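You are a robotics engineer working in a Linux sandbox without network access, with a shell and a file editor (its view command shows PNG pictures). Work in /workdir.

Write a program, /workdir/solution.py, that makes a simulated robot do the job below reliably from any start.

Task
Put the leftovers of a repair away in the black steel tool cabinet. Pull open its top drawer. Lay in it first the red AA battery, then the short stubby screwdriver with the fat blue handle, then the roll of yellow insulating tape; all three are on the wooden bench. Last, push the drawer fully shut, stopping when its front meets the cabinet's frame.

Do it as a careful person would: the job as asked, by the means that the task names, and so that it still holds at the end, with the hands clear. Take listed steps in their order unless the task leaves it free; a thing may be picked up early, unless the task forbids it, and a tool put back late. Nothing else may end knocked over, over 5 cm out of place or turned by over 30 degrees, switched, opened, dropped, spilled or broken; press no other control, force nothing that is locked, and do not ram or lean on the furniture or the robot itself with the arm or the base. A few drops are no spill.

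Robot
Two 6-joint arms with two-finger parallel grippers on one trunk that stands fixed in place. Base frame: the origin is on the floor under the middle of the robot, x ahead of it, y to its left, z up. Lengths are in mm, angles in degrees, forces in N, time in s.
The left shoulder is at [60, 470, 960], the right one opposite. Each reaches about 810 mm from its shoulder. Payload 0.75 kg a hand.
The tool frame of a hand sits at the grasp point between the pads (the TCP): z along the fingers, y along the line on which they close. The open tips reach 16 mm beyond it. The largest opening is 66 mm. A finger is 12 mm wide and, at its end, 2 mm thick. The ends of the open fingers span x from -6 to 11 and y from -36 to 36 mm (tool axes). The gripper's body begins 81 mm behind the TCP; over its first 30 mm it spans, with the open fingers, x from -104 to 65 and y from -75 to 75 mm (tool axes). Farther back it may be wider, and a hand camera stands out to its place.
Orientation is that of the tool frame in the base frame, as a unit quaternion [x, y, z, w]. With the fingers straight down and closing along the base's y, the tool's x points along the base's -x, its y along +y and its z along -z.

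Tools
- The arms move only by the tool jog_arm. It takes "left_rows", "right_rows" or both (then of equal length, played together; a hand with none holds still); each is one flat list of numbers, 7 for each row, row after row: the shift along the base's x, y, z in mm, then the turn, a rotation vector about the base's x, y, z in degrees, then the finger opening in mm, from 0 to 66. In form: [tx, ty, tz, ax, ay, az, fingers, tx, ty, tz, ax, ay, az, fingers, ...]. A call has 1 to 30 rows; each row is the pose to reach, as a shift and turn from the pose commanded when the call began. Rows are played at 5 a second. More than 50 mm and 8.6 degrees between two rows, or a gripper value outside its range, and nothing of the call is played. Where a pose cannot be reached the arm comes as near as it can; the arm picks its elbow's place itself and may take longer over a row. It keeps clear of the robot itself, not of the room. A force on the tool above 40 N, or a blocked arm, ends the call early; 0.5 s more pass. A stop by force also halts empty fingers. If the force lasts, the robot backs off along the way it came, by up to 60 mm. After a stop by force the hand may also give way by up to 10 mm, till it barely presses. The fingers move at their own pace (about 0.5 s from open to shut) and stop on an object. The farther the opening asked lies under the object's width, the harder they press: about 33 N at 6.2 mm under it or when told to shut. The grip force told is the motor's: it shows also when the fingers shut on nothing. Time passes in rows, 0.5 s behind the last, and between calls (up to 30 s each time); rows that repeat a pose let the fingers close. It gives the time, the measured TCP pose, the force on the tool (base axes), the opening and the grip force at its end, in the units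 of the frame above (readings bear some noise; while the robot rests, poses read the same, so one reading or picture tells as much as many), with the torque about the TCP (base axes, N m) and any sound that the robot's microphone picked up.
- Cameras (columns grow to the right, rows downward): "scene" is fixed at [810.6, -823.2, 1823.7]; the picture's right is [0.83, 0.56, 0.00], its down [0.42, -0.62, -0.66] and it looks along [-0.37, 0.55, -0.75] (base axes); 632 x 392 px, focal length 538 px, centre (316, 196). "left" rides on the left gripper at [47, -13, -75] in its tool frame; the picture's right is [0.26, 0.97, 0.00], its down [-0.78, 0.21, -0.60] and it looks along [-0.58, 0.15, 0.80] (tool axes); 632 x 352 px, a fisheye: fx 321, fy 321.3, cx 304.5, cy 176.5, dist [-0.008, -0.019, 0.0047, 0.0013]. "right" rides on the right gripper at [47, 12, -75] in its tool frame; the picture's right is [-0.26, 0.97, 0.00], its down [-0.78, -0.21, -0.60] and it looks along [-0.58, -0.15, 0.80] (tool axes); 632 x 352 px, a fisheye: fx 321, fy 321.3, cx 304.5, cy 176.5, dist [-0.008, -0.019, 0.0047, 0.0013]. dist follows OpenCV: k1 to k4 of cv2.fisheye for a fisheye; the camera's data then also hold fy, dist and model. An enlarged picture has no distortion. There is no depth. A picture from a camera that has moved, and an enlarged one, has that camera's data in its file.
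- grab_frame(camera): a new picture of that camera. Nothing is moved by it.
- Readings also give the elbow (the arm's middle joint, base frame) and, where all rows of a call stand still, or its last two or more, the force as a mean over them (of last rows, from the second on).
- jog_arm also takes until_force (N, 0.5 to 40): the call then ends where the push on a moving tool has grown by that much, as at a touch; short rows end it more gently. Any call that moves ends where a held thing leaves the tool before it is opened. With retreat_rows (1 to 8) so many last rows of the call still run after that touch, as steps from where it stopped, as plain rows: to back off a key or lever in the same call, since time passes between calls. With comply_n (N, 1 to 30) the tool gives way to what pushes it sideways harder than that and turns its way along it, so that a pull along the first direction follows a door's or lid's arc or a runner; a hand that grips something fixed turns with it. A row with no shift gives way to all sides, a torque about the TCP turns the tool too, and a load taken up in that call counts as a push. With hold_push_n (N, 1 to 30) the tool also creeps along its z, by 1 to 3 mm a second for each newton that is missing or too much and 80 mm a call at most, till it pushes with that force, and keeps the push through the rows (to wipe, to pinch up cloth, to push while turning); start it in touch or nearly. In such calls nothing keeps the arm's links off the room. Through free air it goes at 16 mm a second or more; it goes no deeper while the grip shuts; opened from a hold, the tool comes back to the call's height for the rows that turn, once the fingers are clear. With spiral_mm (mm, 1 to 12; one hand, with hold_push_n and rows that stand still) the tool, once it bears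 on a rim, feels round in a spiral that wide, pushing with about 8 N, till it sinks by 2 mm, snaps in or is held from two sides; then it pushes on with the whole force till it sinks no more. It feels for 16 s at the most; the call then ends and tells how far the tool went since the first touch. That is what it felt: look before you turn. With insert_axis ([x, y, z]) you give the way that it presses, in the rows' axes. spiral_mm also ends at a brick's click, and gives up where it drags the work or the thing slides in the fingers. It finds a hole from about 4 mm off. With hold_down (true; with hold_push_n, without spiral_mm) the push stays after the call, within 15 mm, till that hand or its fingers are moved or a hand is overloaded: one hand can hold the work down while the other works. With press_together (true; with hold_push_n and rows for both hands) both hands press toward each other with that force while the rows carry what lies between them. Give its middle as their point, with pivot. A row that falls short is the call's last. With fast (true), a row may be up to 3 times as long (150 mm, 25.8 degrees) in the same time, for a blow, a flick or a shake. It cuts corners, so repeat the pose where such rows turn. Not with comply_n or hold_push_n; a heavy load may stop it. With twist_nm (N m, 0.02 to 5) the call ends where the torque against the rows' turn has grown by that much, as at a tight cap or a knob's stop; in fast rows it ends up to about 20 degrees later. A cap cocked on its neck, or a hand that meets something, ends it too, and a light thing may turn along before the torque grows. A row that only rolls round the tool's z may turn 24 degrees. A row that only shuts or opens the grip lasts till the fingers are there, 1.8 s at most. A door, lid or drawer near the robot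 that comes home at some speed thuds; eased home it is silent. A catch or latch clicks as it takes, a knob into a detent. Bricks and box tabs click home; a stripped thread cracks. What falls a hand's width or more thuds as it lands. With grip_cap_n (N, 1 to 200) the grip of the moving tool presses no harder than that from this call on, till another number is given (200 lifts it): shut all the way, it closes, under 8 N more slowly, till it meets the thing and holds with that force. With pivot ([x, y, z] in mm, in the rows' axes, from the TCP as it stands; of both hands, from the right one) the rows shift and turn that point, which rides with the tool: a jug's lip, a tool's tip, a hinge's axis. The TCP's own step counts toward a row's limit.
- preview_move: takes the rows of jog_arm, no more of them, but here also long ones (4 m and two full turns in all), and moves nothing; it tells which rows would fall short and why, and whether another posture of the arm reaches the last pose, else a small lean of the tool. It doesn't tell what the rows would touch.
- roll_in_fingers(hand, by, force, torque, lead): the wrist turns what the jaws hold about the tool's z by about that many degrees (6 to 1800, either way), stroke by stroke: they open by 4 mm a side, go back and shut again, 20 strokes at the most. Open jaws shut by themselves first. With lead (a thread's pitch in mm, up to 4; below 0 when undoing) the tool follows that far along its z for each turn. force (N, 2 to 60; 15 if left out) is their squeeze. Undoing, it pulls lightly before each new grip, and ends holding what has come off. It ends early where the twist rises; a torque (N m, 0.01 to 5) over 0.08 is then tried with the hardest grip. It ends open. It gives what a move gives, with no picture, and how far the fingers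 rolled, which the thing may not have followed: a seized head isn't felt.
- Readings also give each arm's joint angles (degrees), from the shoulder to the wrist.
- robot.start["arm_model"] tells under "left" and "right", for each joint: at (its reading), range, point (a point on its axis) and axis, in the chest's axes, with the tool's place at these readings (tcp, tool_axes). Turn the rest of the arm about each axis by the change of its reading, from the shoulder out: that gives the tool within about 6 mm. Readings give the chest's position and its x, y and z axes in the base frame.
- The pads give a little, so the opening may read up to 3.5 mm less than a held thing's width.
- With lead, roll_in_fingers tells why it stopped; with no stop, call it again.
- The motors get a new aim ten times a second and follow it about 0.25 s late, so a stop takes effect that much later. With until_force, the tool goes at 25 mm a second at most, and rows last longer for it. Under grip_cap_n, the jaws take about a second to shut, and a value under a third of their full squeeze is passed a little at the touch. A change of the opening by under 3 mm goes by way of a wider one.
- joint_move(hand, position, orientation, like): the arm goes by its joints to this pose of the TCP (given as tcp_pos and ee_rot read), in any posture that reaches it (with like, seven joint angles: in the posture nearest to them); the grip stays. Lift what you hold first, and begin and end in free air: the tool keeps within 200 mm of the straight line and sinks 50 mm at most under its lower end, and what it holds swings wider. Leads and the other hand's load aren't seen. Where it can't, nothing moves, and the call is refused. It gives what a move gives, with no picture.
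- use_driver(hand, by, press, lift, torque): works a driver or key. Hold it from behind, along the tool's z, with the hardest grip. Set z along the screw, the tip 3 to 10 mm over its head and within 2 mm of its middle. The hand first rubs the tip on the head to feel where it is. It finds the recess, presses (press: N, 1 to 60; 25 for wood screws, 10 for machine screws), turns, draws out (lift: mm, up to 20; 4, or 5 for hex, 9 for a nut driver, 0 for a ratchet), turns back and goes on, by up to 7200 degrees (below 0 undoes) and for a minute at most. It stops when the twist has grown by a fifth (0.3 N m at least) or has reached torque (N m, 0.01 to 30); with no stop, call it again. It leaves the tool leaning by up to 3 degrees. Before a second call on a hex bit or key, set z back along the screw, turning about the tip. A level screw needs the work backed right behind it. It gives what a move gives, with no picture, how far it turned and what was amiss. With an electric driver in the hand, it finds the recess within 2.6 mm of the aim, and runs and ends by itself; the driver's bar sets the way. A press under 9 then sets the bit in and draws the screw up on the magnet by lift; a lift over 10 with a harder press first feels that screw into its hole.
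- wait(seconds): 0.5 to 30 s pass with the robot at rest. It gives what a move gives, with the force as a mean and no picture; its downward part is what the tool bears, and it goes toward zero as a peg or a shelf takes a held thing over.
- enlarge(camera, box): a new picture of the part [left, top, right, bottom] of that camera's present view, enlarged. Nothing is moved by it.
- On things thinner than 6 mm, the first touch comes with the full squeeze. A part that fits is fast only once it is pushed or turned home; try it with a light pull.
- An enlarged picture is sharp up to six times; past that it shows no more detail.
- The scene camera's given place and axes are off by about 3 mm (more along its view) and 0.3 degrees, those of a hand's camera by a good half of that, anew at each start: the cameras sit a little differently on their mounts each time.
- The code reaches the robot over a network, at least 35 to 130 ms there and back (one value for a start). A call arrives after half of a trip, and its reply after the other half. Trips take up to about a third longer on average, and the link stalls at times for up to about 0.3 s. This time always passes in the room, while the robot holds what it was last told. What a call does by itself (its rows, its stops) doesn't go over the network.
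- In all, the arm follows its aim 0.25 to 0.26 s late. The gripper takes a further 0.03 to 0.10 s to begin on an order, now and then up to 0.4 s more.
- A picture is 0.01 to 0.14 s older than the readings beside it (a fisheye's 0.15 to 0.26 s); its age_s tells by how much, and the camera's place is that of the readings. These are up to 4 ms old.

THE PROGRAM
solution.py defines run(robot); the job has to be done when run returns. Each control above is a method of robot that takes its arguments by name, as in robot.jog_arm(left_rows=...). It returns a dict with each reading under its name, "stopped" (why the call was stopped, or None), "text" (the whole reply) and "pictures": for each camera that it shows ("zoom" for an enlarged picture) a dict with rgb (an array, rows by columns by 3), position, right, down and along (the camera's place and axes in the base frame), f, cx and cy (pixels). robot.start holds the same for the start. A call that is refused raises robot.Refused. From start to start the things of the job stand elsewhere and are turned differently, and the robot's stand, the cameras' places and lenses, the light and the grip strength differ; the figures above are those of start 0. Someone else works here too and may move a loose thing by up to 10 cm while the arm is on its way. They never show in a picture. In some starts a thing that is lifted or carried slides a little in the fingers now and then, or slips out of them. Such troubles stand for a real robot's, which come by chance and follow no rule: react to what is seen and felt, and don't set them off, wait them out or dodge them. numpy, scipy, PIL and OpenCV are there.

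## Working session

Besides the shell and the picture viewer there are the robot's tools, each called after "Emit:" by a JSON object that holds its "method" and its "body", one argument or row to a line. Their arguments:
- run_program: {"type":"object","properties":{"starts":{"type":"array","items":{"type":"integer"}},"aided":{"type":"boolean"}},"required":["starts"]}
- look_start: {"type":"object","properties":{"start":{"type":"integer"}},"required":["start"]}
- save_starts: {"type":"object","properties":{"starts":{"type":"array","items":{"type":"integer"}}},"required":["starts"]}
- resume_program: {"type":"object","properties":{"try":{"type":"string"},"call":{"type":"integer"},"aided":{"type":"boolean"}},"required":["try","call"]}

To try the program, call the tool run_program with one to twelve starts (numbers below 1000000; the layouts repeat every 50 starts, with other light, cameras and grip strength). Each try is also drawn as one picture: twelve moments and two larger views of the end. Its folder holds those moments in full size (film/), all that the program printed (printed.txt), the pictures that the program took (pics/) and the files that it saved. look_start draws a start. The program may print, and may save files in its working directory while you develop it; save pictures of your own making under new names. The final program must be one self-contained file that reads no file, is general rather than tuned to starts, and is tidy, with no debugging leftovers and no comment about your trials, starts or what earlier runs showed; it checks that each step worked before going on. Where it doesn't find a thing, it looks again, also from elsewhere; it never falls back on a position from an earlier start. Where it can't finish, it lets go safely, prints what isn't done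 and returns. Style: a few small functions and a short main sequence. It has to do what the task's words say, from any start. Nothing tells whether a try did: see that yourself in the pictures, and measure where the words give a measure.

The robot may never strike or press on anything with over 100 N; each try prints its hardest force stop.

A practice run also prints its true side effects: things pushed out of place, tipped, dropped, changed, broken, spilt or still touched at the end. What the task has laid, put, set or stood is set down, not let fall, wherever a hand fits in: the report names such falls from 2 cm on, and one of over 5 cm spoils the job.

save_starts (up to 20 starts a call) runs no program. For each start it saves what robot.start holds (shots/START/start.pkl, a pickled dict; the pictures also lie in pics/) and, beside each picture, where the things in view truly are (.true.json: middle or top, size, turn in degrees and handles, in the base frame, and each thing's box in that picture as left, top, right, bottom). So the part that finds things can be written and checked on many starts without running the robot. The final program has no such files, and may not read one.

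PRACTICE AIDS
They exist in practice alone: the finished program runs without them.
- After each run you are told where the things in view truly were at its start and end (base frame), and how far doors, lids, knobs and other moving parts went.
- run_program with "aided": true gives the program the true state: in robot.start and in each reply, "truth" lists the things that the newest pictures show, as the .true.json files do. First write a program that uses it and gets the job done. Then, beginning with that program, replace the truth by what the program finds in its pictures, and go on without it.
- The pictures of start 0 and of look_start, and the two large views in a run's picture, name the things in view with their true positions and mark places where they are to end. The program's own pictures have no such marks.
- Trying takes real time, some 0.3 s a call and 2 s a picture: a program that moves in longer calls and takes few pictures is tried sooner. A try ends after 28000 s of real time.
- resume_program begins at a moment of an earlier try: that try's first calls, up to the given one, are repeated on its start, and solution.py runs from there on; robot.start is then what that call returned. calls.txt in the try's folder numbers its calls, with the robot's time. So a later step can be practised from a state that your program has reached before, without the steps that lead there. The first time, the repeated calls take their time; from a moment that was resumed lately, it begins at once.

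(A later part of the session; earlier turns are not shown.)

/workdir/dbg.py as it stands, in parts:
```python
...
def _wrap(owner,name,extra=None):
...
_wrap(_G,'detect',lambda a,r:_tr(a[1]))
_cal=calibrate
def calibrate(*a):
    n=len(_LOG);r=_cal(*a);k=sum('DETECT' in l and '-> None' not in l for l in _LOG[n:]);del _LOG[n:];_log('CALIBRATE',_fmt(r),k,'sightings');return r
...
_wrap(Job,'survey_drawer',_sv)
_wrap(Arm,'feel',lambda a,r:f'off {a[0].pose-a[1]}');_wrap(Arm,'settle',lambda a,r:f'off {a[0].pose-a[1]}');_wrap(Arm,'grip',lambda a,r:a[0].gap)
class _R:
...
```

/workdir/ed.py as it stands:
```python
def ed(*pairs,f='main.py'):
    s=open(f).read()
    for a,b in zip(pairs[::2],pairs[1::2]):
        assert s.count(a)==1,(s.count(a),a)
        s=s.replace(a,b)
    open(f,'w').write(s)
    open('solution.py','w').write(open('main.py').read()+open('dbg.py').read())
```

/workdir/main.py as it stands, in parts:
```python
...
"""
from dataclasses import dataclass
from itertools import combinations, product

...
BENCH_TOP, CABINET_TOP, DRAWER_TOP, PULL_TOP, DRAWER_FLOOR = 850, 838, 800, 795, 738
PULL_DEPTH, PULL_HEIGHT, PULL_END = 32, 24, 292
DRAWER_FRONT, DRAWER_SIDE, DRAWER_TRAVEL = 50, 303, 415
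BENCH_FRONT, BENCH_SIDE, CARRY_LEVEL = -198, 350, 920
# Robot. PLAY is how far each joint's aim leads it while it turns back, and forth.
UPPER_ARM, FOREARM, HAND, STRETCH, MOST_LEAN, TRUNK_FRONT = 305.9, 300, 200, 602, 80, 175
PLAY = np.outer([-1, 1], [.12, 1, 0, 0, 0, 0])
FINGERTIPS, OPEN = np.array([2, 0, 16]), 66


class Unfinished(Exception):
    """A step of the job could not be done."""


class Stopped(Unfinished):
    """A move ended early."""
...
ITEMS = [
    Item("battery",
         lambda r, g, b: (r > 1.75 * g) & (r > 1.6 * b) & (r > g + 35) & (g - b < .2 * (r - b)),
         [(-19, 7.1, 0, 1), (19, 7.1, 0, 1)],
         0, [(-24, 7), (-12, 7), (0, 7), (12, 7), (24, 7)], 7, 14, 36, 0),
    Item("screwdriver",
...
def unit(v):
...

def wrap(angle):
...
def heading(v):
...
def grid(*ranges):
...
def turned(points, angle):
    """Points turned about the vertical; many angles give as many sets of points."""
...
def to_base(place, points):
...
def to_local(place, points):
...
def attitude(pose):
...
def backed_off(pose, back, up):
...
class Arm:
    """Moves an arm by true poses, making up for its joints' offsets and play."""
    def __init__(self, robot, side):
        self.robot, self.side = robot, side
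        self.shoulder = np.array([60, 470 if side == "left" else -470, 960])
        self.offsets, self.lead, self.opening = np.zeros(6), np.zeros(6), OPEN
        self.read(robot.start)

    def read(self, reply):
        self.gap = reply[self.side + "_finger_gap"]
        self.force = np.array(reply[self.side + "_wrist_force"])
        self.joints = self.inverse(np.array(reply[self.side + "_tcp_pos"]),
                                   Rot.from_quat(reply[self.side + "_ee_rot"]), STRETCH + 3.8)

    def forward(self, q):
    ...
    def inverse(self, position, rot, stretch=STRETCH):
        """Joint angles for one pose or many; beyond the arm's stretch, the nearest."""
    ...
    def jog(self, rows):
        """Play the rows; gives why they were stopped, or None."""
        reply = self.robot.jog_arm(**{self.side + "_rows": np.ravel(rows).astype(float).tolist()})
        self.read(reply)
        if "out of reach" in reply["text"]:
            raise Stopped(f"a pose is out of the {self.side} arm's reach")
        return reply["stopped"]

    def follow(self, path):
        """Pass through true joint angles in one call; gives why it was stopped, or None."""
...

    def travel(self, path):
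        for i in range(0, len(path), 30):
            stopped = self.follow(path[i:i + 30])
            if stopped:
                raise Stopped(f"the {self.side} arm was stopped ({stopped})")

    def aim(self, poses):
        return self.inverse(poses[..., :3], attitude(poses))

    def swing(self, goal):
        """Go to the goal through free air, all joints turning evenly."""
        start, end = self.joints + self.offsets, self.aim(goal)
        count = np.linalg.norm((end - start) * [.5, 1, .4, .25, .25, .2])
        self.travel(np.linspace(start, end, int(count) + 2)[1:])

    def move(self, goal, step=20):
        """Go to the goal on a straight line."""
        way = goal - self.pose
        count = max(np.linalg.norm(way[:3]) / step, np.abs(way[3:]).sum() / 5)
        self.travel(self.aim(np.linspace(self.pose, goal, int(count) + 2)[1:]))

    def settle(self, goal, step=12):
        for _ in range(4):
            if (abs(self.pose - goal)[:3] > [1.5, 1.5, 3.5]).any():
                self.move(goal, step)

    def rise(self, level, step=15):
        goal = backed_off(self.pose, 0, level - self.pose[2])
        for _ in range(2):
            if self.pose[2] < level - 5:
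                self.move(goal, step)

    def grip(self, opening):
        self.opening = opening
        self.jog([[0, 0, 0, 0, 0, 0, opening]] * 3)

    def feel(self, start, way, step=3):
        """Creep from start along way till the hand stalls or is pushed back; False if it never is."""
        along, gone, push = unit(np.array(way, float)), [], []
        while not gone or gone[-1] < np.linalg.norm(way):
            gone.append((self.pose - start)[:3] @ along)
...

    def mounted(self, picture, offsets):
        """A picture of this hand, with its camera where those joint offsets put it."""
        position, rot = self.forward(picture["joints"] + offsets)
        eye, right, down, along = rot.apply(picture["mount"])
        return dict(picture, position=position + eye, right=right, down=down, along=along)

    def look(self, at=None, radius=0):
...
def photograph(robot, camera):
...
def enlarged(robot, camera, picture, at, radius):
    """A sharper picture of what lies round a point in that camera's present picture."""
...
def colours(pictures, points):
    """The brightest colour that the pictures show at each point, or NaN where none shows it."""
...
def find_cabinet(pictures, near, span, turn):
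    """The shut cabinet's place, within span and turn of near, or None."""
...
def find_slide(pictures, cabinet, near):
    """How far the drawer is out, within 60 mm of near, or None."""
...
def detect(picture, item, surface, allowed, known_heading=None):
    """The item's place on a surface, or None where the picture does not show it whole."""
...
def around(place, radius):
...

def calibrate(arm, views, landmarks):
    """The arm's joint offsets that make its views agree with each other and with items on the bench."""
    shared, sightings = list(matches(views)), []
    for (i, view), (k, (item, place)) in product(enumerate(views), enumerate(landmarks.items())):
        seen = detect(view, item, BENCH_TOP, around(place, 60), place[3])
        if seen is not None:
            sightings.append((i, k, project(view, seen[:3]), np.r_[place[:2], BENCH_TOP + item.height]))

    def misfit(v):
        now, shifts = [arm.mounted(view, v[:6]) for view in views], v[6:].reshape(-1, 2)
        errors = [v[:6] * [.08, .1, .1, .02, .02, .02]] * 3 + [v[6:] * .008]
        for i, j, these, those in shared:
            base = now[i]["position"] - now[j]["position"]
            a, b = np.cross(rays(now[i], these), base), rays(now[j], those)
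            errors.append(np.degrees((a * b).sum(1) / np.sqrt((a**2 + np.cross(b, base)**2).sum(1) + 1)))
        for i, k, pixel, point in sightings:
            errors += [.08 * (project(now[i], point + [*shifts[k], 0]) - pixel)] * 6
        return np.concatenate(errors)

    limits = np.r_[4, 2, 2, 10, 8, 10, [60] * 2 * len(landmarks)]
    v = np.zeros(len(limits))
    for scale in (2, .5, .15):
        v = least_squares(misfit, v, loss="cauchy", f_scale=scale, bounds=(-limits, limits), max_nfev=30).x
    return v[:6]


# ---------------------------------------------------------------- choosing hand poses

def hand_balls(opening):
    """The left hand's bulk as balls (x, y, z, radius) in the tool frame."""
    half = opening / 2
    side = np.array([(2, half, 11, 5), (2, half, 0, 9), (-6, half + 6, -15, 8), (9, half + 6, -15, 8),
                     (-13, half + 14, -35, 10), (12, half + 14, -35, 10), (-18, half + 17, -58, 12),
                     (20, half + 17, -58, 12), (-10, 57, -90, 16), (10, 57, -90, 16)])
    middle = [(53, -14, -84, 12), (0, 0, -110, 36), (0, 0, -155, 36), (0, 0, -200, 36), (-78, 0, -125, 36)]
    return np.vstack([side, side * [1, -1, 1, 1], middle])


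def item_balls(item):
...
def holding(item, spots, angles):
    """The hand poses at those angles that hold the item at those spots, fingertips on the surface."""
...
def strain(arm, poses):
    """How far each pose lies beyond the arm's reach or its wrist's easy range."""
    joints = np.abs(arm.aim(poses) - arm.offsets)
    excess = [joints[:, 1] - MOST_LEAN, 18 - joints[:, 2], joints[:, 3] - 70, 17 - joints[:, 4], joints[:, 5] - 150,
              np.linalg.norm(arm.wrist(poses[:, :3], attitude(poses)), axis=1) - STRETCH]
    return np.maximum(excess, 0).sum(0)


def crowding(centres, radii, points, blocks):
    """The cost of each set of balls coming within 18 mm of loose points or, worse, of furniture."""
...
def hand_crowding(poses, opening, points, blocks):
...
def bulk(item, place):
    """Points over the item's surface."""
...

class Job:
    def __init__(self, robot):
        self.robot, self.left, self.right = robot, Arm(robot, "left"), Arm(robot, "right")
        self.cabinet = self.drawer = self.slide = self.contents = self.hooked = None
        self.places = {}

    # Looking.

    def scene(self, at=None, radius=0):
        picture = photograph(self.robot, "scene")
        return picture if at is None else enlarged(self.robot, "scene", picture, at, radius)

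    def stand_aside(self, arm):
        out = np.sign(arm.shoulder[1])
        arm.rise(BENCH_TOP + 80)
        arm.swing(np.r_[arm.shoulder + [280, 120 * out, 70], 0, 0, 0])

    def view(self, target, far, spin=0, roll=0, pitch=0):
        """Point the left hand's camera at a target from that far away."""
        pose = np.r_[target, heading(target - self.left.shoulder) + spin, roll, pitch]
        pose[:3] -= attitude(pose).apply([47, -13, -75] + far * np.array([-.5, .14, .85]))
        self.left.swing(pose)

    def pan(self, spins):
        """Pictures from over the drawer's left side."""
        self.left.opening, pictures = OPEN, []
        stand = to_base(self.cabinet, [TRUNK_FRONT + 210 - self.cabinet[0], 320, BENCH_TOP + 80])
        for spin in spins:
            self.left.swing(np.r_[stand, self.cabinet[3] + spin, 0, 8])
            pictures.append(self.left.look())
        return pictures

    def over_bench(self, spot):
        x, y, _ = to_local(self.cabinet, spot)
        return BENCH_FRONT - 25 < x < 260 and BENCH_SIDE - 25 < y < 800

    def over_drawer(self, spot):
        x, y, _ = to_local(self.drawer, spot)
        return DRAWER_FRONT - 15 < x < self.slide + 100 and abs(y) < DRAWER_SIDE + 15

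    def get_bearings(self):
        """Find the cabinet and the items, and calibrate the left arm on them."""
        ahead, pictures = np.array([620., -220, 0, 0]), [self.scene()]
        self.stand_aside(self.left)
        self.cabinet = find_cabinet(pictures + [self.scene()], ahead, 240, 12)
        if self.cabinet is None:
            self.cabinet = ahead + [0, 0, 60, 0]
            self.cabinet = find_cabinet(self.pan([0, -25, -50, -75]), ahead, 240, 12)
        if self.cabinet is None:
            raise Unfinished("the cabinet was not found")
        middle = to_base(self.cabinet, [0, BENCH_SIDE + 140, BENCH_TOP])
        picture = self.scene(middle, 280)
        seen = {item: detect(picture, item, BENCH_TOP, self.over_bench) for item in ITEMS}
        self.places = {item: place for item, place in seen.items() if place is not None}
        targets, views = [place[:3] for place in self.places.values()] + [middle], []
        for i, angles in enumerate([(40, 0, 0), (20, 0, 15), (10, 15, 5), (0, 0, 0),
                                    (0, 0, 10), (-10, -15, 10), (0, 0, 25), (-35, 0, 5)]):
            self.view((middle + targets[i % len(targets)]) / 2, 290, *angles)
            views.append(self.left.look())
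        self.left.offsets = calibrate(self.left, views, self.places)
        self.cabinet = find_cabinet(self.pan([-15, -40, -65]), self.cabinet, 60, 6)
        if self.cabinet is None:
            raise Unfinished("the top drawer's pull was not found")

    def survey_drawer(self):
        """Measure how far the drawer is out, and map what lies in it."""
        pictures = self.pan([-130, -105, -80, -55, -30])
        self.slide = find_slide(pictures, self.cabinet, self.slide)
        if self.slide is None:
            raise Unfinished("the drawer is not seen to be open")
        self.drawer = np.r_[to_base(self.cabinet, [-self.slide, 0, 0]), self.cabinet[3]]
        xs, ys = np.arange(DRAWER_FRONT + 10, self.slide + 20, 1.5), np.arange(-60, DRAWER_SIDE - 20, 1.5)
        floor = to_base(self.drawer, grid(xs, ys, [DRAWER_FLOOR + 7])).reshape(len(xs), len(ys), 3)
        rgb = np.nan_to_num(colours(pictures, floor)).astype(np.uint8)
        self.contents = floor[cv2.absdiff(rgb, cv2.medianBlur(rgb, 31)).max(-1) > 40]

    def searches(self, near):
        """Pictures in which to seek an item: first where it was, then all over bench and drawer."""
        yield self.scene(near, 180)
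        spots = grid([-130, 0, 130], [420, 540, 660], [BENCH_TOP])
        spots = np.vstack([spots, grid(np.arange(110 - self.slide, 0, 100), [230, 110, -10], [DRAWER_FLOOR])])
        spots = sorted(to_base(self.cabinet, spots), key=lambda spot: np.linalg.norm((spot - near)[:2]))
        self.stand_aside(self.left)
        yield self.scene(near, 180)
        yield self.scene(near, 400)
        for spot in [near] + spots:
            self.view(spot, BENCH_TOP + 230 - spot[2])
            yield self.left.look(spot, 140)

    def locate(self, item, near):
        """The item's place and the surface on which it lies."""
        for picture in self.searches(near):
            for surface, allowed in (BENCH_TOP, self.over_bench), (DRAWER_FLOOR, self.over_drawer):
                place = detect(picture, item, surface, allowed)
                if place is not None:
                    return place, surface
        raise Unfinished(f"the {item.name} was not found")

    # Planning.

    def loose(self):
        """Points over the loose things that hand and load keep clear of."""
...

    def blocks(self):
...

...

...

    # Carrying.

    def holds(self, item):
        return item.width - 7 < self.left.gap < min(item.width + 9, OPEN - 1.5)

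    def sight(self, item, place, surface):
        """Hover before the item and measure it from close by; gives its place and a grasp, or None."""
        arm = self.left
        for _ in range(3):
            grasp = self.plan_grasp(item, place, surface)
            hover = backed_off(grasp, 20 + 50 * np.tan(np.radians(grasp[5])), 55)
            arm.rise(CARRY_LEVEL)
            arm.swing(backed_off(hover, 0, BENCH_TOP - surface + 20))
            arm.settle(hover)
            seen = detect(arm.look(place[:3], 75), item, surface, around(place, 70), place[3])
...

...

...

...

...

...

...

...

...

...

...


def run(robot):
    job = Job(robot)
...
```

View /workdir/tmp/m.png

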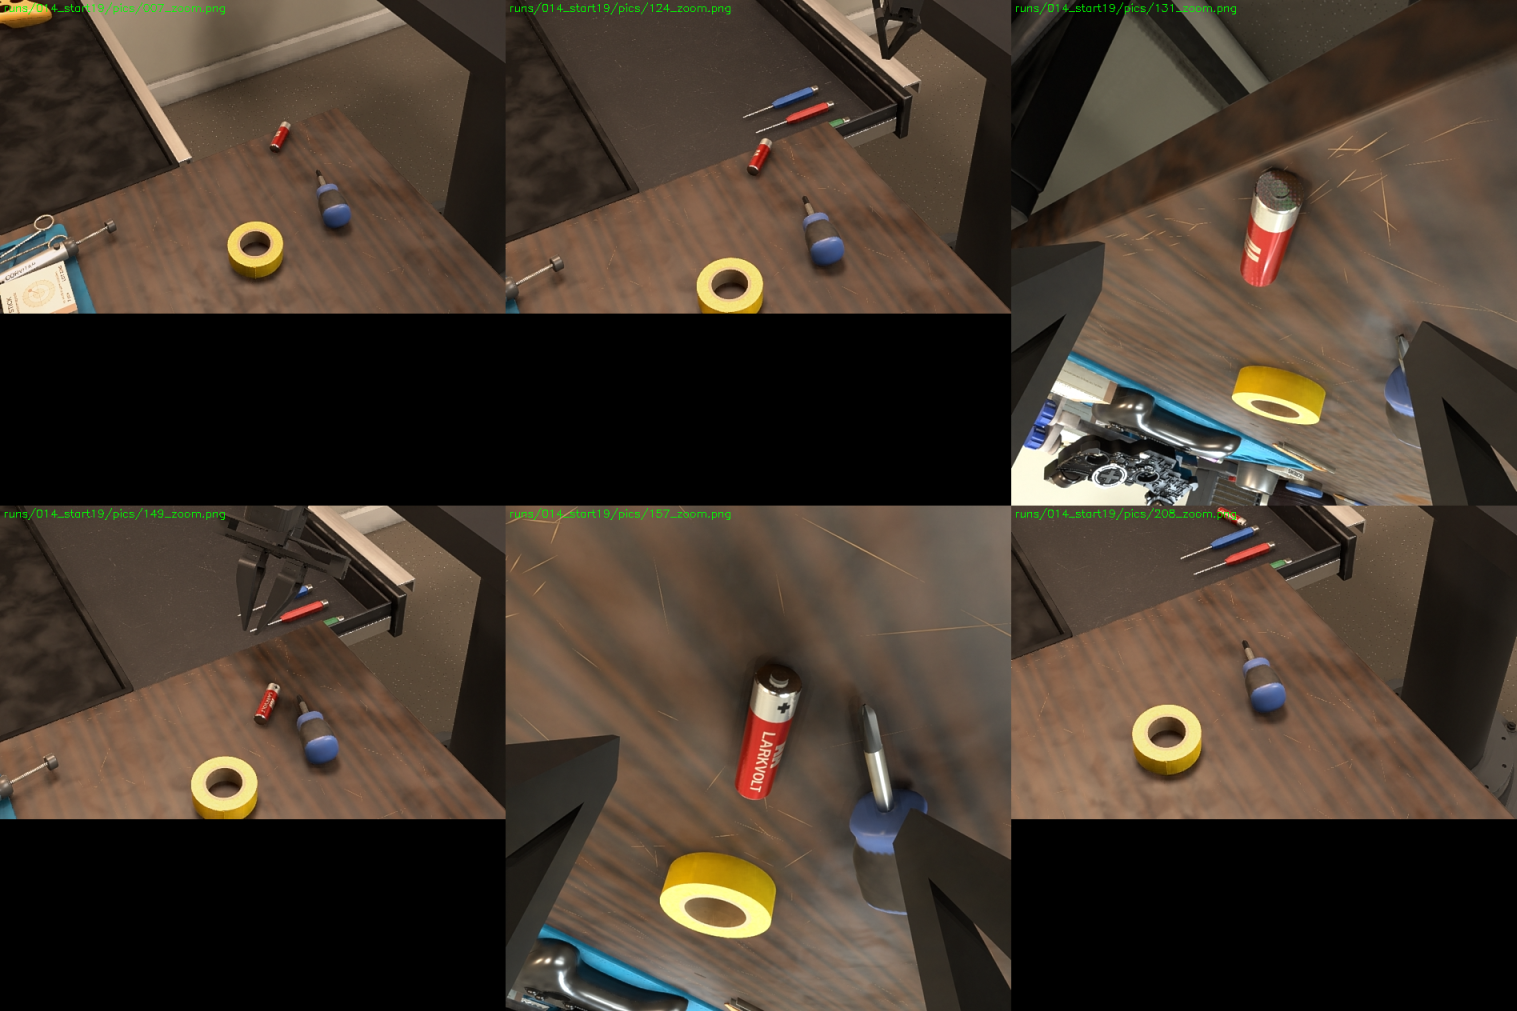

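```bash
cd /workdir && cp main.py tmp/main_v2.py && python3 - <<'EOF'
from ed import ed
s=open('main.py').read()
def between(a,b): 
    i=s.index(a);return s[i:s.index(b,i)]
ed(
"from itertools import combinations, product","from itertools import combinations, cycle, product",
"305.9, 300, 200, 602, 80, 175","305.9, 300, 200, 597, 80, 175",
"[.12, 1, 0, 0, 0, 0]","[.12, 1.2, 0, 0, 0, 0]",
"STRETCH + 3.8)","UPPER_ARM + FOREARM - .1)",
'''        self.robot, self.side = robot, side
        self.shoulder = np.array([60, 470 if side == "left" else -470, 960])
''','''        self.robot, self.side = robot, side
        self.mirror = np.array([1, 1 if side == "left" else -1, 1])
        self.shoulder = self.mirror * [60, 470, 960]
''',
'''        if "out of reach" in reply["text"]:
            raise Stopped(f"a pose is out of the {self.side} arm's reach")
        return reply["stopped"]
''','''        return "out of reach" if "out of reach" in reply["text"] else reply["stopped"]
''',
between("    def travel(self, path):","    def mounted("),
'''    def travel(self, path):
        """Follow a path to its end. Friction alone can stop the arm, but not twice in one place."""
        halt = None
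        while len(path):
            stopped = self.follow(path[:30])
            done = np.linalg.norm(path - self.joints - self.offsets, axis=1).argmin() if stopped else 30
            path = path[done:]
            if stopped and ("force" not in stopped or len(path) == halt):
                raise Stopped(f"the {self.side} arm was stopped ({stopped})")
            halt = len(path) if stopped else None

    def aim(self, poses):
        return self.inverse(poses[..., :3], attitude(poses))

    def swing(self, goal):
        """Go to the goal through free air, all joints turning evenly."""
        start, end = self.joints + self.offsets, self.aim(goal)
        marks = [self.forward(joints) for joints in np.linspace(start, end, 11)]
        count = 10 * max(max(np.linalg.norm(q - p) / 21, (s * r.inv()).magnitude() / .1)
                         for (p, r), (q, s) in zip(marks, marks[1:]))
        self.travel(np.linspace(start, end, int(count) + 2)[1:])

    def move(self, goal, step=20):
        """Go to the goal on a straight line."""
        way = goal - self.pose
        count = max(np.linalg.norm(way[:3]) / step, np.abs(way[3:]).sum() / 5)
        self.travel(self.aim(np.linspace(self.pose, goal, int(count) + 2)[1:]))

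    def nudge(self, goal):
        """A small move that leaves the shoulder, which sticks, where it is."""
        start = self.joints + self.offsets

        def misfit(free):
            position, rot = self.forward(np.insert(free, 1, start[1]))
            return np.r_[position - goal[:3], 1.3 * (rot * attitude(goal).inv()).as_rotvec(degrees=True)]

        self.follow(np.insert(least_squares(misfit, np.delete(start, 1)).x, 1, start[1])[None])

    def settle(self, goal, step=12):
        for _ in range(2):
            if abs(self.pose - goal).max() > 6:
                self.move(goal, step)
        for _ in range(2):
            miss = goal - self.pose
            if (abs(miss[:3]) > [1.2, 1.2, 3]).any():
                self.nudge(self.pose + np.clip(miss, -6, 6))

    def rise(self, level, step=15):
        goal = backed_off(self.pose, 0, level - self.pose[2])
        for _ in range(2):
            if self.pose[2] < level - 8:
                self.move(goal, step)

    def stand_aside(self):
        self.rise(CARRY_LEVEL)
        self.swing(np.r_[self.shoulder + self.mirror * [280, 120, 70], 0, 0, 0])

    def grip(self, opening):
        self.opening = opening
        for _ in range(3):
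            if not self.jog([[0, 0, 0, 0, 0, 0, opening]] * 3):
                break

    def feel(self, way, limit=12, fine=False):
        """Creep along way till the hand stalls or the push on it grows by limit; False if neither happens."""
        start, along, gone, push = self.pose, unit(np.array(way, float)), [0], [self.force]
        while gone[-1] < np.linalg.norm(way):
            if fine:
                self.nudge(start + np.r_[along * (gone[-1] + CREEP), 0, 0, 0])
            else:
                self.jog([[*along * CREEP, 0, 0, 0, self.opening]])
            gone.append((self.pose - start)[:3] @ along)
            push.append(self.force)
            slowed = len(gone) > 2 and gone[-1] - gone[-3] < CREEP
            if len(gone) > 4 and gone[-1] - gone[-5] < CREEP or slowed and (push[-5:][0] - push[-1]) @ along > limit:
                return True
        return False

    def touch_down(self, depth):
        """Feel downward for a surface and ease off it again."""
        touched = self.feel([0, 0, -depth], fine=True)
        self.nudge(backed_off(self.pose, 0, 7 * touched))
        return touched

    def view(self, target, far, spin=0, roll=0, pitch=0):
        """Point the camera at a target from that far away, without stretching."""
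        pose = np.r_[target, heading(target - self.shoulder) + spin, roll, pitch]
        pose[:3] -= attitude(pose).apply(self.mirror * (CAMERA + far * np.array([-.5, .14, .85])))
        wrist = self.wrist(pose[:3], attitude(pose))
        pose[:2] -= unit(wrist[:2]) * max(0, np.linalg.norm(wrist) - STRETCH + 40)
        self.opening = OPEN
        self.swing(pose)

''',
"FINGERTIPS, OPEN = np.array([2, 0, 16]), 66","FINGERTIPS, CAMERA, OPEN, CREEP = (2, 0, 16), (47, -13, -75), 66, 2.8",
'''def calibrate(arm, views, landmarks):
    """The arm's joint offsets''','''def joint_offsets(arm, views, landmarks):
    """The arm's joint offsets''',
'''    return v[:6]

''','''    return v[:6]


def calibrate(arm, middle, landmarks):
    """Look at a part of the bench from all round, and set the arm's joint offsets by that."""
    views = []
    for target, angles in zip(cycle([*landmarks.values(), middle]), TOUR):
        arm.view((middle + target[:3]) / 2, 290, *angles)
        views.append(arm.look())
    arm.offsets = joint_offsets(arm, views, landmarks)

''',
"\n\n\nclass Unfinished","\nTOUR = [(40, 0, 0), (20, 0, 15), (10, 15, 5), (0, 0, 0), (0, 0, 10), (-10, -15, 10), (0, 0, 25), (-35, 0, 5)]\n\n\nclass Unfinished",
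"The left hand's bulk","A hand's bulk",
"(10, 57, -90, 16)])\n    middle = [(53, -14, -84, 12), ","(10, 57, -90, 16), (53, 14, -84, 12)])\n    middle = [",
"joints[:, 1] - MOST_LEAN, 18 - joints[:, 2], joints","joints[:, 1] - MOST_LEAN, joints",
"axis=1) - STRETCH]","axis=1) - STRETCH + 3]",
s[s.index("class Job:"):],
'''class Job:
    def __init__(self, robot):
        self.robot, self.left, self.right = robot, Arm(robot, "left"), Arm(robot, "right")
        self.cabinet = self.drawer = self.slide = self.contents = self.hooked = self.relay = None
        self.places = {}

    def use(self, arm):
        """Clear the way for one arm."""
        (self.left if arm is self.right else self.right).stand_aside()
        return arm

    # Looking.

    def scene(self, at=None, radius=0):
        picture = photograph(self.robot, "scene")
        return picture if at is None else enlarged(self.robot, "scene", picture, at, radius)

    def pan(self, spins):
        """Pictures from over the drawer's left side."""
        arm, pictures = self.use(self.left), []
        arm.opening = OPEN
        stand = to_base(self.cabinet, [TRUNK_FRONT + 210 - self.cabinet[0], 320, BENCH_TOP + 80])
        for spin in spins:
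            arm.swing(np.r_[stand, self.cabinet[3] + spin, 0, 8])
            pictures.append(arm.look())
        return pictures

    def bench_middle(self):
        return to_base(self.cabinet, [0, BENCH_SIDE + 140, BENCH_TOP])

    def over_bench(self, spot):
        x, y, _ = to_local(self.cabinet, spot)
        return BENCH_FRONT - 25 < x < 260 and BENCH_SIDE - 25 < y < 800

    def over_drawer(self, spot):
        x, y, _ = to_local(self.drawer, spot)
        return DRAWER_FRONT - 15 < x < self.slide + 100 and abs(y) < DRAWER_SIDE + 15

    def take_stock(self, items):
        """Note where the scene camera shows these items on the bench."""
        picture = self.scene(self.bench_middle(), 280)
        seen = {item: detect(picture, item, BENCH_TOP, self.over_bench) for item in items}
        self.places.update({item: place for item, place in seen.items() if place is not None})

    def get_bearings(self):
        """Find the cabinet and the items, and calibrate the left arm on them."""
        ahead, pictures = np.array([620., -220, 0, 0]), [self.scene()]
        self.left.stand_aside()
        self.cabinet = find_cabinet(pictures + [self.scene()], ahead, 240, 12)
        if self.cabinet is None:
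            self.cabinet = ahead + [0, 0, 60, 0]
            self.cabinet = find_cabinet(self.pan([0, -25, -50, -75]), ahead, 240, 12)
        if self.cabinet is None:
            raise Unfinished("the cabinet was not found")
        self.take_stock(ITEMS)
        calibrate(self.left, self.bench_middle(), self.places)
        self.cabinet = find_cabinet(self.pan([-15, -40, -65]), self.cabinet, 60, 6)
        if self.cabinet is None:
            raise Unfinished("the top drawer's pull was not found")

    def survey_drawer(self):
        """Measure how far the drawer is out and map what lies in it; gives floor points and their colours."""
        pictures = self.pan([-130, -105, -80, -55, -30])
        self.slide = find_slide(pictures, self.cabinet, self.slide)
        if self.slide is None:
            raise Unfinished("the drawer is not seen to be open")
        self.drawer = np.r_[to_base(self.cabinet, [-self.slide, 0, 0]), self.cabinet[3]]
        xs, ys = np.arange(DRAWER_FRONT + 10, self.slide + 20, 1.5), np.arange(-180, DRAWER_SIDE - 20, 1.5)
        floor = to_base(self.drawer, grid(xs, ys, [DRAWER_FLOOR + 7])).reshape(len(xs), len(ys), 3)
        rgb = np.nan_to_num(colours(pictures, floor)).astype(np.uint8)
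        self.contents = floor[cv2.absdiff(rgb, cv2.medianBlur(rgb, 31)).max(-1) > 40]
        return floor, rgb

    def shows_in_drawer(self, item, place):
        floor, rgb = self.survey_drawer()
        near = np.linalg.norm(floor - place[:3], axis=-1) < 45
        return item.colour(*rgb[near].T + 1.).sum() > 15

    def searches(self, near):
        """Pictures in which to seek an item: first where it was, then all over bench and drawer."""
        yield self.scene(near, 180)
        self.use(self.left).stand_aside()
        yield self.scene(near, 180)
        yield self.scene(near, 400)
        spots = grid([-130, 0, 130], [420, 540, 660], [BENCH_TOP])
        spots = np.vstack([spots, grid(np.arange(110 - self.slide, 0, 100), [230, 110, -10], [DRAWER_FLOOR])])
        for spot in [near, *sorted(to_base(self.cabinet, spots), key=lambda s: np.linalg.norm((s - near)[:2]))]:
            self.left.view(spot, BENCH_TOP + 240 - spot[2])
            yield self.left.look(spot, 140)

    def locate(self, item, near):
        """The item's place and the surface on which it lies."""
        for picture in self.searches(near):
            for surface, allowed in (BENCH_TOP, self.over_bench), (DRAWER_FLOOR, self.over_drawer):
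                place = detect(picture, item, surface, allowed)
                if place is not None:
                    return place, surface
        raise Unfinished(f"the {item.name} was not found")

    # Planning.

    def loose(self):
        """Points over the loose things that hand and load keep clear of."""
        return np.vstack([self.contents, *(bulk(item, place) for item, place in self.places.items())])

    def blocks(self, surface):
        """The furniture round the drawer's floor, as (frame, low corner, high corner)."""
        return [] if surface == BENCH_TOP else [
            (self.cabinet, [BENCH_FRONT, BENCH_SIDE, 0], [600, 2000, BENCH_TOP]),
            (self.cabinet, [PULL_DEPTH - 2, -BENCH_SIDE, 0], [600, BENCH_SIDE, CABINET_TOP]),
            (self.drawer, [0, -DRAWER_SIDE, 0], [DRAWER_FRONT, DRAWER_SIDE + 15, DRAWER_TOP]),
            (self.drawer, [0, DRAWER_SIDE, 0], [600, DRAWER_SIDE + 15, PULL_TOP - 5])]

    def berths(self, arm):
        """Where this arm sets things down: the surface, spots on it, the hand's spin and a cost for each."""
        if arm is self.left and self.relay:
            spots = to_base(self.cabinet, grid(range(BENCH_FRONT + 50, 40, 10),
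                                               range(BENCH_SIDE + 50, BENCH_SIDE + 200, 10), [BENCH_TOP]))
            way = self.right.shoulder - spots
            return BENCH_TOP, spots, heading(way), np.linalg.norm(way, axis=1) / 8
        inset, ys = (20, range(0, DRAWER_SIDE - 20, 8)) if arm is self.left else (80, range(-120, 100, 8))
        spots = to_base(self.drawer, grid(np.arange(DRAWER_FRONT + inset, self.slide + 20 - inset, 8), ys, [DRAWER_FLOOR]))
        return DRAWER_FLOOR, spots, heading(spots - arm.shoulder), np.zeros(len(spots))

    def plan_lay(self, arm, item, half_turn=0, pitch=25):
        """A hand pose and a free place for the item; the items to come keep their room."""
        surface, spots, spins, costs = self.berths(arm)
        options = grid(range(len(spots)), range(-30, 31, 15), [0], range(15, 51, 5))
        index, kept = options[:, 0].astype(int), np.empty((0, 3))
        angles = options[:, 1:] + np.outer(spins[index], [1, 0, 0])
        for each in [item] if self.relay else ITEMS[ITEMS.index(item):][::-1]:
            places, balls = np.c_[spots[index] + [0, 0, each.height], angles[:, 0] + half_turn], item_balls(each)
            poses = holding(each, places[:, :3], angles)
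            cost = (costs[index] + strain(arm, poses) + abs(options[:, 1]) / 6 + angles[:, 2] / 3
                    + abs(angles[:, 2] - pitch) * (each is item) / 2
                    + hand_crowding(poses, min(each.width + 14, OPEN), self.loose(), self.blocks(surface))
                    + crowding(to_base(places, balls[:, :3]), balls[:, 3],
                               np.vstack([self.loose(), kept]), self.blocks(surface)))
            kept = np.vstack([kept, bulk(each, places[cost.argmin()])])
        return poses[cost.argmin()], places[cost.argmin()]

    def plan_grasp(self, arm, item, place, surface):
        """The hand pose that takes the item squarely, at about the pitch at which it will be laid."""
        radial = heading(place[:3] - arm.shoulder)
        angles = grid(radial + np.arange(-110, 111, 2.5), range(-30, 31, 3), np.arange(0, 56, 2.5))
        askew = abs(wrap(2 * (angles[:, 0] - place[3]))) / 2 * (len(item.spine) > 1)
        poses = holding(item, place[:3], angles)
        cost = (strain(arm, poses) + askew**2 / 10 + angles[:, 1]**2 * item.width / item.height / 16
                + (angles[:, 2] - self.plan_lay(arm, item)[0][5])**2 / 25 + abs(angles[:, 0] - radial) / 10
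                + hand_crowding(poses, item.opening, self.loose(), self.blocks(surface)))
        return poses[cost.argmin()]

    # Carrying.

    def sight(self, arm, item, place, surface):
        """Hover before the item and measure it from close by; gives its place and a grasp, or None."""
        if not arm.offsets.any():
            calibrate(arm, to_base(self.cabinet, [BENCH_FRONT + 60, BENCH_SIDE + 40, BENCH_TOP]), {item: place})
        for _ in range(3):
            grasp = self.plan_grasp(arm, item, place, surface)
            hover = backed_off(grasp, 20 + 50 * np.tan(np.radians(grasp[5])), 55)
            arm.rise(CARRY_LEVEL)
            arm.swing(backed_off(hover, 0, BENCH_TOP - surface + 20))
            arm.settle(hover)
            seen = detect(arm.look(place[:3], 75), item, surface, around(place, 70), place[3])
            if seen is None:
                break
            shift, place = seen - place, seen
            if np.linalg.norm(shift) < 25:
                return place, grasp + [*shift[:3], 0, 0, 0]
        return None

    def pick(self, arm, item, grasp):
        arm.opening = item.opening
        arm.move(backed_off(grasp, item.run_in, 40), step=12)
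        arm.settle(backed_off(grasp, item.run_in, 12), step=8)
        arm.settle(backed_off(grasp, 0, 9), step=4)
        arm.touch_down(22)
        arm.grip(0)
        return arm.holds(item)

    def lay(self, arm, item, place):
        """Carry the held item to its berth and set it down; gives its place, or None if it is lost."""
        pose, place = self.plan_lay(arm, item, 180 * (abs(wrap(arm.pose[3] - place[3])) > 90), arm.pose[5])
        legs = [lambda: arm.rise(CARRY_LEVEL, step=10),
                lambda: arm.swing(backed_off(pose, 12, CARRY_LEVEL - pose[2])),
                lambda: arm.settle(backed_off(pose, 0, 50)),
                lambda: arm.move(backed_off(pose, 0, 12), step=6)]
        for leg in legs:
            leg()
            if not arm.holds(item):
                return None
        if not arm.touch_down(45):
            raise Unfinished(f"nothing was felt under the {item.name}")
        return place if arm.holds(item) else None

    def carrier(self, place):
        """The arm that takes an item from this place."""
        left, right = (np.linalg.norm(place[:2] - arm.shoulder[:2]) for arm in (self.left, self.right))
        return self.right if right < FAR and (self.relay or left > FAR) else self.left

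    def put_away(self, item):
        self.take_stock(ITEMS[ITEMS.index(item):])
        near = self.places.pop(item, self.bench_middle())[:3]
        for _ in range(10):
            place, surface = self.locate(item, near)
            arm, laid = self.use(self.carrier(place)), None
            try:
                sighted = self.sight(arm, item, place, surface)
                if sighted and self.pick(arm, item, sighted[1]):
                    laid = self.lay(arm, item, sighted[0])
            except Stopped:
                if arm.holds(item):
                    raise
            near = np.r_[arm.pose[:2], BENCH_TOP if self.over_bench(arm.pose[:3]) else DRAWER_FLOOR]
            arm.release()
            if laid is not None and laid[2] < BENCH_TOP and self.shows_in_drawer(item, laid):
                self.places[item] = laid
                return
        raise Unfinished(f"the {item.name} could not be carried")

    # The drawer.

    def at_drawer(self, x, z, spin=0, roll=0, pitch=0, inward=210):
        """A pose of the right hand before the cabinet, on a line that far inward of its shoulder."""
        y = np.clip(self.right.shoulder[1] + inward - self.cabinet[1], -200, 200)
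        return np.r_[to_base(self.cabinet, [x, y, z]), self.cabinet[3] + spin, roll, pitch]

    def pull_handle(self):
        """Pinch the pull from the front and draw it as far as the wrist has room before the trunk."""
        def level(x, z, spin=105):
            return self.at_drawer(x, z, spin, -82, 0, 300)

        arm = self.use(self.right)
        for z in PULL_TOP - PULL_HEIGHT / 2 + np.array([0, 12, -12]):
            arm.opening = 62
            arm.move(level(-70, max(z, min(arm.pose[2], CARRY_LEVEL))))
            arm.settle(level(-70, z), step=20)
            arm.move(level(-40, z), step=8)
            arm.move(level(-15, z), step=6)
            arm.feel(turned([60, 0, 0], self.cabinet[3]))
            x = to_local(self.cabinet, arm.pose[:3])[0] - 9
            arm.settle(level(x, z))
            out = min(arm.pose[0] - TRUNK_FRONT - 255, 220)
            arm.grip(0)
            if abs(arm.gap - PULL_HEIGHT) < 7:
                z = arm.pose[2]
                arm.move(level(x - 25, z), step=4)
                arm.move(level(x - out, z), step=10)
            held = abs(arm.gap - PULL_HEIGHT) < 7
            arm.grip(62)
            self.slide = x - to_local(self.cabinet, arm.pose[:3])[0]
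            arm.move(level(x - self.slide - 42, z, 125), step=8)
            if held and self.slide > out - 20:
                return
        raise Unfinished("the drawer's pull could not be drawn")

    def open_drawer(self):
        """Start the drawer by its pull, then draw it on with the fingers behind its front."""
        arm, depth = self.right, PULL_TOP - 7
        self.pull_handle()
        arm.rise(CARRY_LEVEL)
        arm.grip(0)
        x = DRAWER_FRONT + 38 - self.slide
        arm.move(self.at_drawer(x, CARRY_LEVEL))
        arm.settle(self.at_drawer(x, depth))
        end = max(TRUNK_FRONT + 115 - self.cabinet[0], DRAWER_FRONT + 15 - DRAWER_TRAVEL)
        arm.move(self.at_drawer(end + 20, depth), step=8)
        arm.move(self.at_drawer(end, depth), step=3)
        self.hooked = to_local(self.cabinet, arm.pose[:3])[0]
        self.slide = DRAWER_FRONT + 15 - self.hooked
        arm.settle(self.at_drawer(self.hooked + 12, depth + 10), step=6)
        self.survey_drawer()
        floor = to_base(self.drawer, [150, 130, 0]) - self.left.shoulder
        corner = to_base(self.cabinet, [BENCH_FRONT + 60, BENCH_SIDE + 60, 0]) - self.right.shoulder
        self.relay = np.linalg.norm(corner[:2]) < FAR - 15 < np.linalg.norm(floor[:2])

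    def shut_drawer(self):
        """Push the pull with the shut fingers, easing the drawer home, and see that it is shut."""
        depth, x = PULL_TOP - 7, self.hooked - DRAWER_FRONT - 33
        self.right.offsets = np.zeros(6)

        def pushing(x, z):
            return self.at_drawer(x, z, pitch=np.interp(self.cabinet[0] + x, [400, 660], [0, 38]))

        for limit in 22, 28, 34:
            arm = self.use(self.right)
            arm.grip(0)
            arm.swing(pushing(x, CARRY_LEVEL))
            arm.settle(pushing(x, depth + 40))
            arm.move(pushing(x, depth), step=5)
            arm.move(pushing(-90, depth), step=8)
            arm.move(pushing(-45, depth), step=5)
            arm.feel(turned([65, 0, 0], self.cabinet[3]), limit)
            arm.move(pushing(-60, depth + 10), step=10)
            self.slide = find_slide(self.pan([-15, -40, -65]), self.cabinet, 40)
            if self.slide is not None and self.slide < 3:
                return
            x = -150
        raise Unfinished("the drawer does not go home")

    def let_go(self):
        """Set down what a hand still holds, and take both hands away."""
        for arm in self.left, self.right:
            with suppress(Unfinished, self.robot.Refused):
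                if any(arm.holds(item) for item in ITEMS) and abs(arm.pose[4]) < 45:
                    arm.feel([0, 0, DRAWER_FLOOR - arm.pose[2]])
                if arm.opening == 0:
                    arm.grip(min(arm.gap + 14, OPEN))
                arm.stand_aside()


'''+s[s.index("def run(robot):"):],
"from dataclasses","from contextlib import suppress\nfrom dataclasses",
"    def feel(self, way","""    def holds(self, item):
        return self.opening == 0 and item.width - 7 < self.gap < min(item.width + 9, OPEN - 1.5)

    def release(self):
        \"\"\"Open just enough to let go, and lift the hand off.\"\"\"
        if self.opening == 0:
            self.grip(min(self.gap + 12, OPEN))
        self.rise(min(self.pose[2] + 35, CARRY_LEVEL), step=6)
        self.rise(CARRY_LEVEL)
        self.opening = OPEN

    def feel(self, way""",
)
ed("""_cal=calibrate
def calibrate(*a):""","""_cal=joint_offsets
def joint_offsets(*a):""","_wrap(Arm,'feel',lambda a,r:f'off {a[0].pose-a[1]}')","_wrap(Job,'shows_in_drawer');_wrap(Arm,'feel',lambda a,r:f'at {a[0].pose}')",f='dbg.py')
EOF
python3 -c "import solution"
```

```text
(no output)
```

Emit:
{"method": "run_program", "body": {
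  "starts": [0,4,19],
  "aided": true
}}

```text
start 0: the program ran to its end; ended at 150 s after 97 calls; force stops 1, the hardest at 40 N; side effects: none; picture: runs/015_start0/film.png
truly, at the start (base frame, mm): top drawer cabinet drawer middle [737.0, -315.0, 751.0], slid to 0.0 (shut 0.0, open 435.0); aa battery middle [384.0, 274.0, 857.0], turned -163.0 degrees; stubby screwdriver middle [495.0, 199.0, 866.0], turned -174.0 degrees; insulating tape middle [618.0, 178.0, 859.0], turned 140.0 degrees; solder sucker plunger middle [698.0, 101.0, 865.0], slid to -0.0 (shut 0.0, open 36.0)
truly, at the end (base frame, mm): top drawer cabinet drawer middle [445.0, -315.0, 751.0], slid to 292.2 (shut 0.0, open 435.0); aa battery middle [384.0, 274.0, 857.0], turned -163.0 degrees; top drawer cabinet drawer inside top [535.0, -315.0, 738.0], turned -90.0 degrees; stubby screwdriver middle [495.0, 199.0, 866.0], turned -174.0 degrees; insulating tape middle [618.0, 178.0, 859.0], turned 140.0 degrees; precision screwdriver middle [415.0, -55.0, 744.0], turned -2.0 degrees; precision screwdriver middle [415.0, -95.0, 744.0], turned 0.0 degrees; precision screwdriver middle [415.0, -135.0, 744.0], turned 2.0 degrees; pry tool middle [415.0, -570.0, 740.0], turned -3.0 degrees; pry tool middle [415.0, -535.0, 740.0], turned 2.0 degrees; solder sucker plunger middle [698.0, 101.0, 865.0], slid to -0.0 (shut 0.0, open 36.0); solder sucker release button middle [753.0, 109.0, 876.0], slid to -0.0 (shut 0.0, open 2.0); yellow front shell middle [684.0, -520.0, 846.0], turned -90.0 degrees; ring forceps middle [811.0, 88.0, 857.0], turned -90.0 degrees; forceps arm middle [799.0, 69.0, 857.0], turned to 0.0 degrees (shut 0.0, open 32.0); solder sucker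 middle [808.0, 117.0, 865.0], turned -82.0 degrees
truly, parts that move: top drawer cabinet drawer slides from 0 (shut) to 435 (open) mm: 0 at the start, 0 to 305.9 on the way, 292.2 at the end; solder sucker plunger slides from 0 (shut) to 36 (open) mm: -0 at the start, -0 to -0 on the way, -0 at the end; tweezers leg turns from 0 (shut) to 4 (open) degrees: -0 at the start, -0 to -0 on the way, -0 at the end; solder sucker release button slides from 0 (shut) to 2 (open) mm: -0 at the start, -0 to -0 on the way, -0 at the end; forceps arm turns from 0 (shut) to 32 (open) degrees: 0 at the start, 0 to 0 on the way, 0 at the end; holder cradle turns from 0 (shut) to 40 (open) degrees: -0 at the start, -0 to -0 on the way, -0 at the end; second drawer cabinet drawer slides from 0 (shut) to 435 (open) mm: 0 at the start, 0 to 0 on the way, 0 at the end; third drawer cabinet drawer slides from 0 (shut) to 435 (open) mm: 0 at the start, 0 to 0 on the way, 0 at the end
Traceback (most recent call last):
  File "solution.py", line 957, in run
    try:_run(_R(robot))
        ~~~~^^^^^^^^^^^
  File "solution.py", line 899, in run
    steps[0][1]()
    ~~~~~~~~~~~^^
  File "solution.py", line 855, in open_drawer
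    self.relay = np.linalg.norm(corner[:2]) < FAR - 15 < np.linalg.norm(floor[:2])
                                              ^^^
NameError: name 'FAR' is not defined

start 4: the program ran to its end; ended at 158 s after 101 calls; force stops 2, the hardest at 40 N; side effects: none; picture: runs/015_start4/film.png
truly, at the start (base frame, mm): top drawer cabinet drawer middle [837.0, -215.0, 751.0], slid to 0.0 (shut 0.0, open 435.0); aa battery middle [462.0, 239.0, 857.0], turned 11.0 degrees; stubby screwdriver middle [623.0, 243.0, 866.0], turned 67.0 degrees; insulating tape middle [738.0, 349.0, 859.0], turned -177.0 degrees
truly, at the end (base frame, mm): top drawer cabinet drawer middle [429.0, -215.0, 751.0], slid to 408.3 (shut 0.0, open 435.0); aa battery middle [462.0, 239.0, 857.0], turned 11.0 degrees; top drawer cabinet drawer inside top [519.0, -215.0, 738.0], turned -90.0 degrees; stubby screwdriver middle [623.0, 243.0, 866.0], turned 67.0 degrees; insulating tape middle [738.0, 349.0, 859.0], turned -177.0 degrees; pry tool middle [399.0, -470.0, 740.0], turned -3.0 degrees; pry tool middle [399.0, -435.0, 740.0], turned 2.0 degrees
truly, parts that move: top drawer cabinet drawer slides from 0 (shut) to 435 (open) mm: 0 at the start, 0 to 408.3 on the way, 408.3 at the end; solder sucker plunger slides from 0 (shut) to 36 (open) mm: -0 at the start, -0 to -0 on the way, -0 at the end; forceps arm turns from 0 (shut) to 32 (open) degrees: 0 at the start, 0 to 0 on the way, 0 at the end; tweezers leg turns from 0 (shut) to 4 (open) degrees: -0 at the start, -0 to -0 on the way, -0 at the end; holder cradle turns from 0 (shut) to 40 (open) degrees: -0 at the start, -0 to -0 on the way, -0 at the end; second drawer cabinet drawer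 slides from 0 (shut) to 435 (open) mm: 0 at the start, 0 to 0 on the way, 0 at the end; third drawer cabinet drawer slides from 0 (shut) to 435 (open) mm: 0 at the start, 0 to 0 on the way, 0 at the end; fourth drawer cabinet drawer slides from 0 (shut) to 435 (open) mm: 0 at the start, 0 to 0 on the way, 0 at the end
Stopped: the drawer is not seen to be open. Not done: open the top drawer; lay the battery in the drawer; lay the screwdriver in the drawer; lay the tape in the drawer; shut the drawer.

start 19: the program ran to its end; ended at 168 s after 106 calls; force stops 4, the hardest at 40 N; side effects: none; picture: runs/015_start19/film.png
truly, at the start (base frame, mm): top drawer cabinet drawer middle [887.0, -265.0, 751.0], slid to 0.0 (shut 0.0, open 435.0); aa battery middle [592.0, 108.0, 857.0], turned 42.0 degrees; stubby screwdriver middle [595.0, 231.0, 866.0], turned -106.0 degrees; insulating tape middle [708.0, 258.0, 859.0], turned 152.0 degrees
truly, at the end (base frame, mm): top drawer cabinet drawer middle [480.0, -265.0, 751.0], slid to 407.1 (shut 0.0, open 435.0); aa battery middle [592.0, 108.0, 857.0], turned 42.0 degrees; top drawer cabinet drawer inside top [570.0, -265.0, 738.0], turned -90.0 degrees; stubby screwdriver middle [595.0, 231.0, 866.0], turned -106.0 degrees; insulating tape middle [708.0, 258.0, 859.0], turned 152.0 degrees; pry tool middle [450.0, -520.0, 740.0], turned -3.0 degrees; pry tool middle [450.0, -485.0, 740.0], turned 2.0 degrees
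truly, parts that move: top drawer cabinet drawer slides from 0 (shut) to 435 (open) mm: 0 at the start, 0 to 407.1 on the way, 407.1 at the end; solder sucker plunger slides from 0 (shut) to 36 (open) mm: -0 at the start, -0 to -0 on the way, -0 at the end; solder sucker release button slides from 0 (shut) to 2 (open) mm: -0 at the start, -0 to -0 on the way, -0 at the end; tweezers leg turns from 0 (shut) to 4 (open) degrees: -0 at the start, -0 to -0 on the way, -0 at the end; second drawer cabinet drawer slides from 0 (shut) to 435 (open) mm: 0 at the start, 0 to 0 on the way, 0 at the end; third drawer cabinet drawer slides from 0 (shut) to 435 (open) mm: 0 at the start, 0 to 0 on the way, 0 at the end; forceps arm turns from 0 (shut) to 32 (open) degrees: 0 at the start, 0 to 0 on the way, 0 at the end; fourth drawer cabinet drawer slides from 0 (shut) to 435 (open) mm: 0 at the start, 0 to 0 on the way, 0 at the end
Stopped: the drawer is not seen to be open. Not done: open the top drawer; lay the battery in the drawer; lay the screwdriver in the drawer; lay the tape in the drawer; shut the drawer.
```

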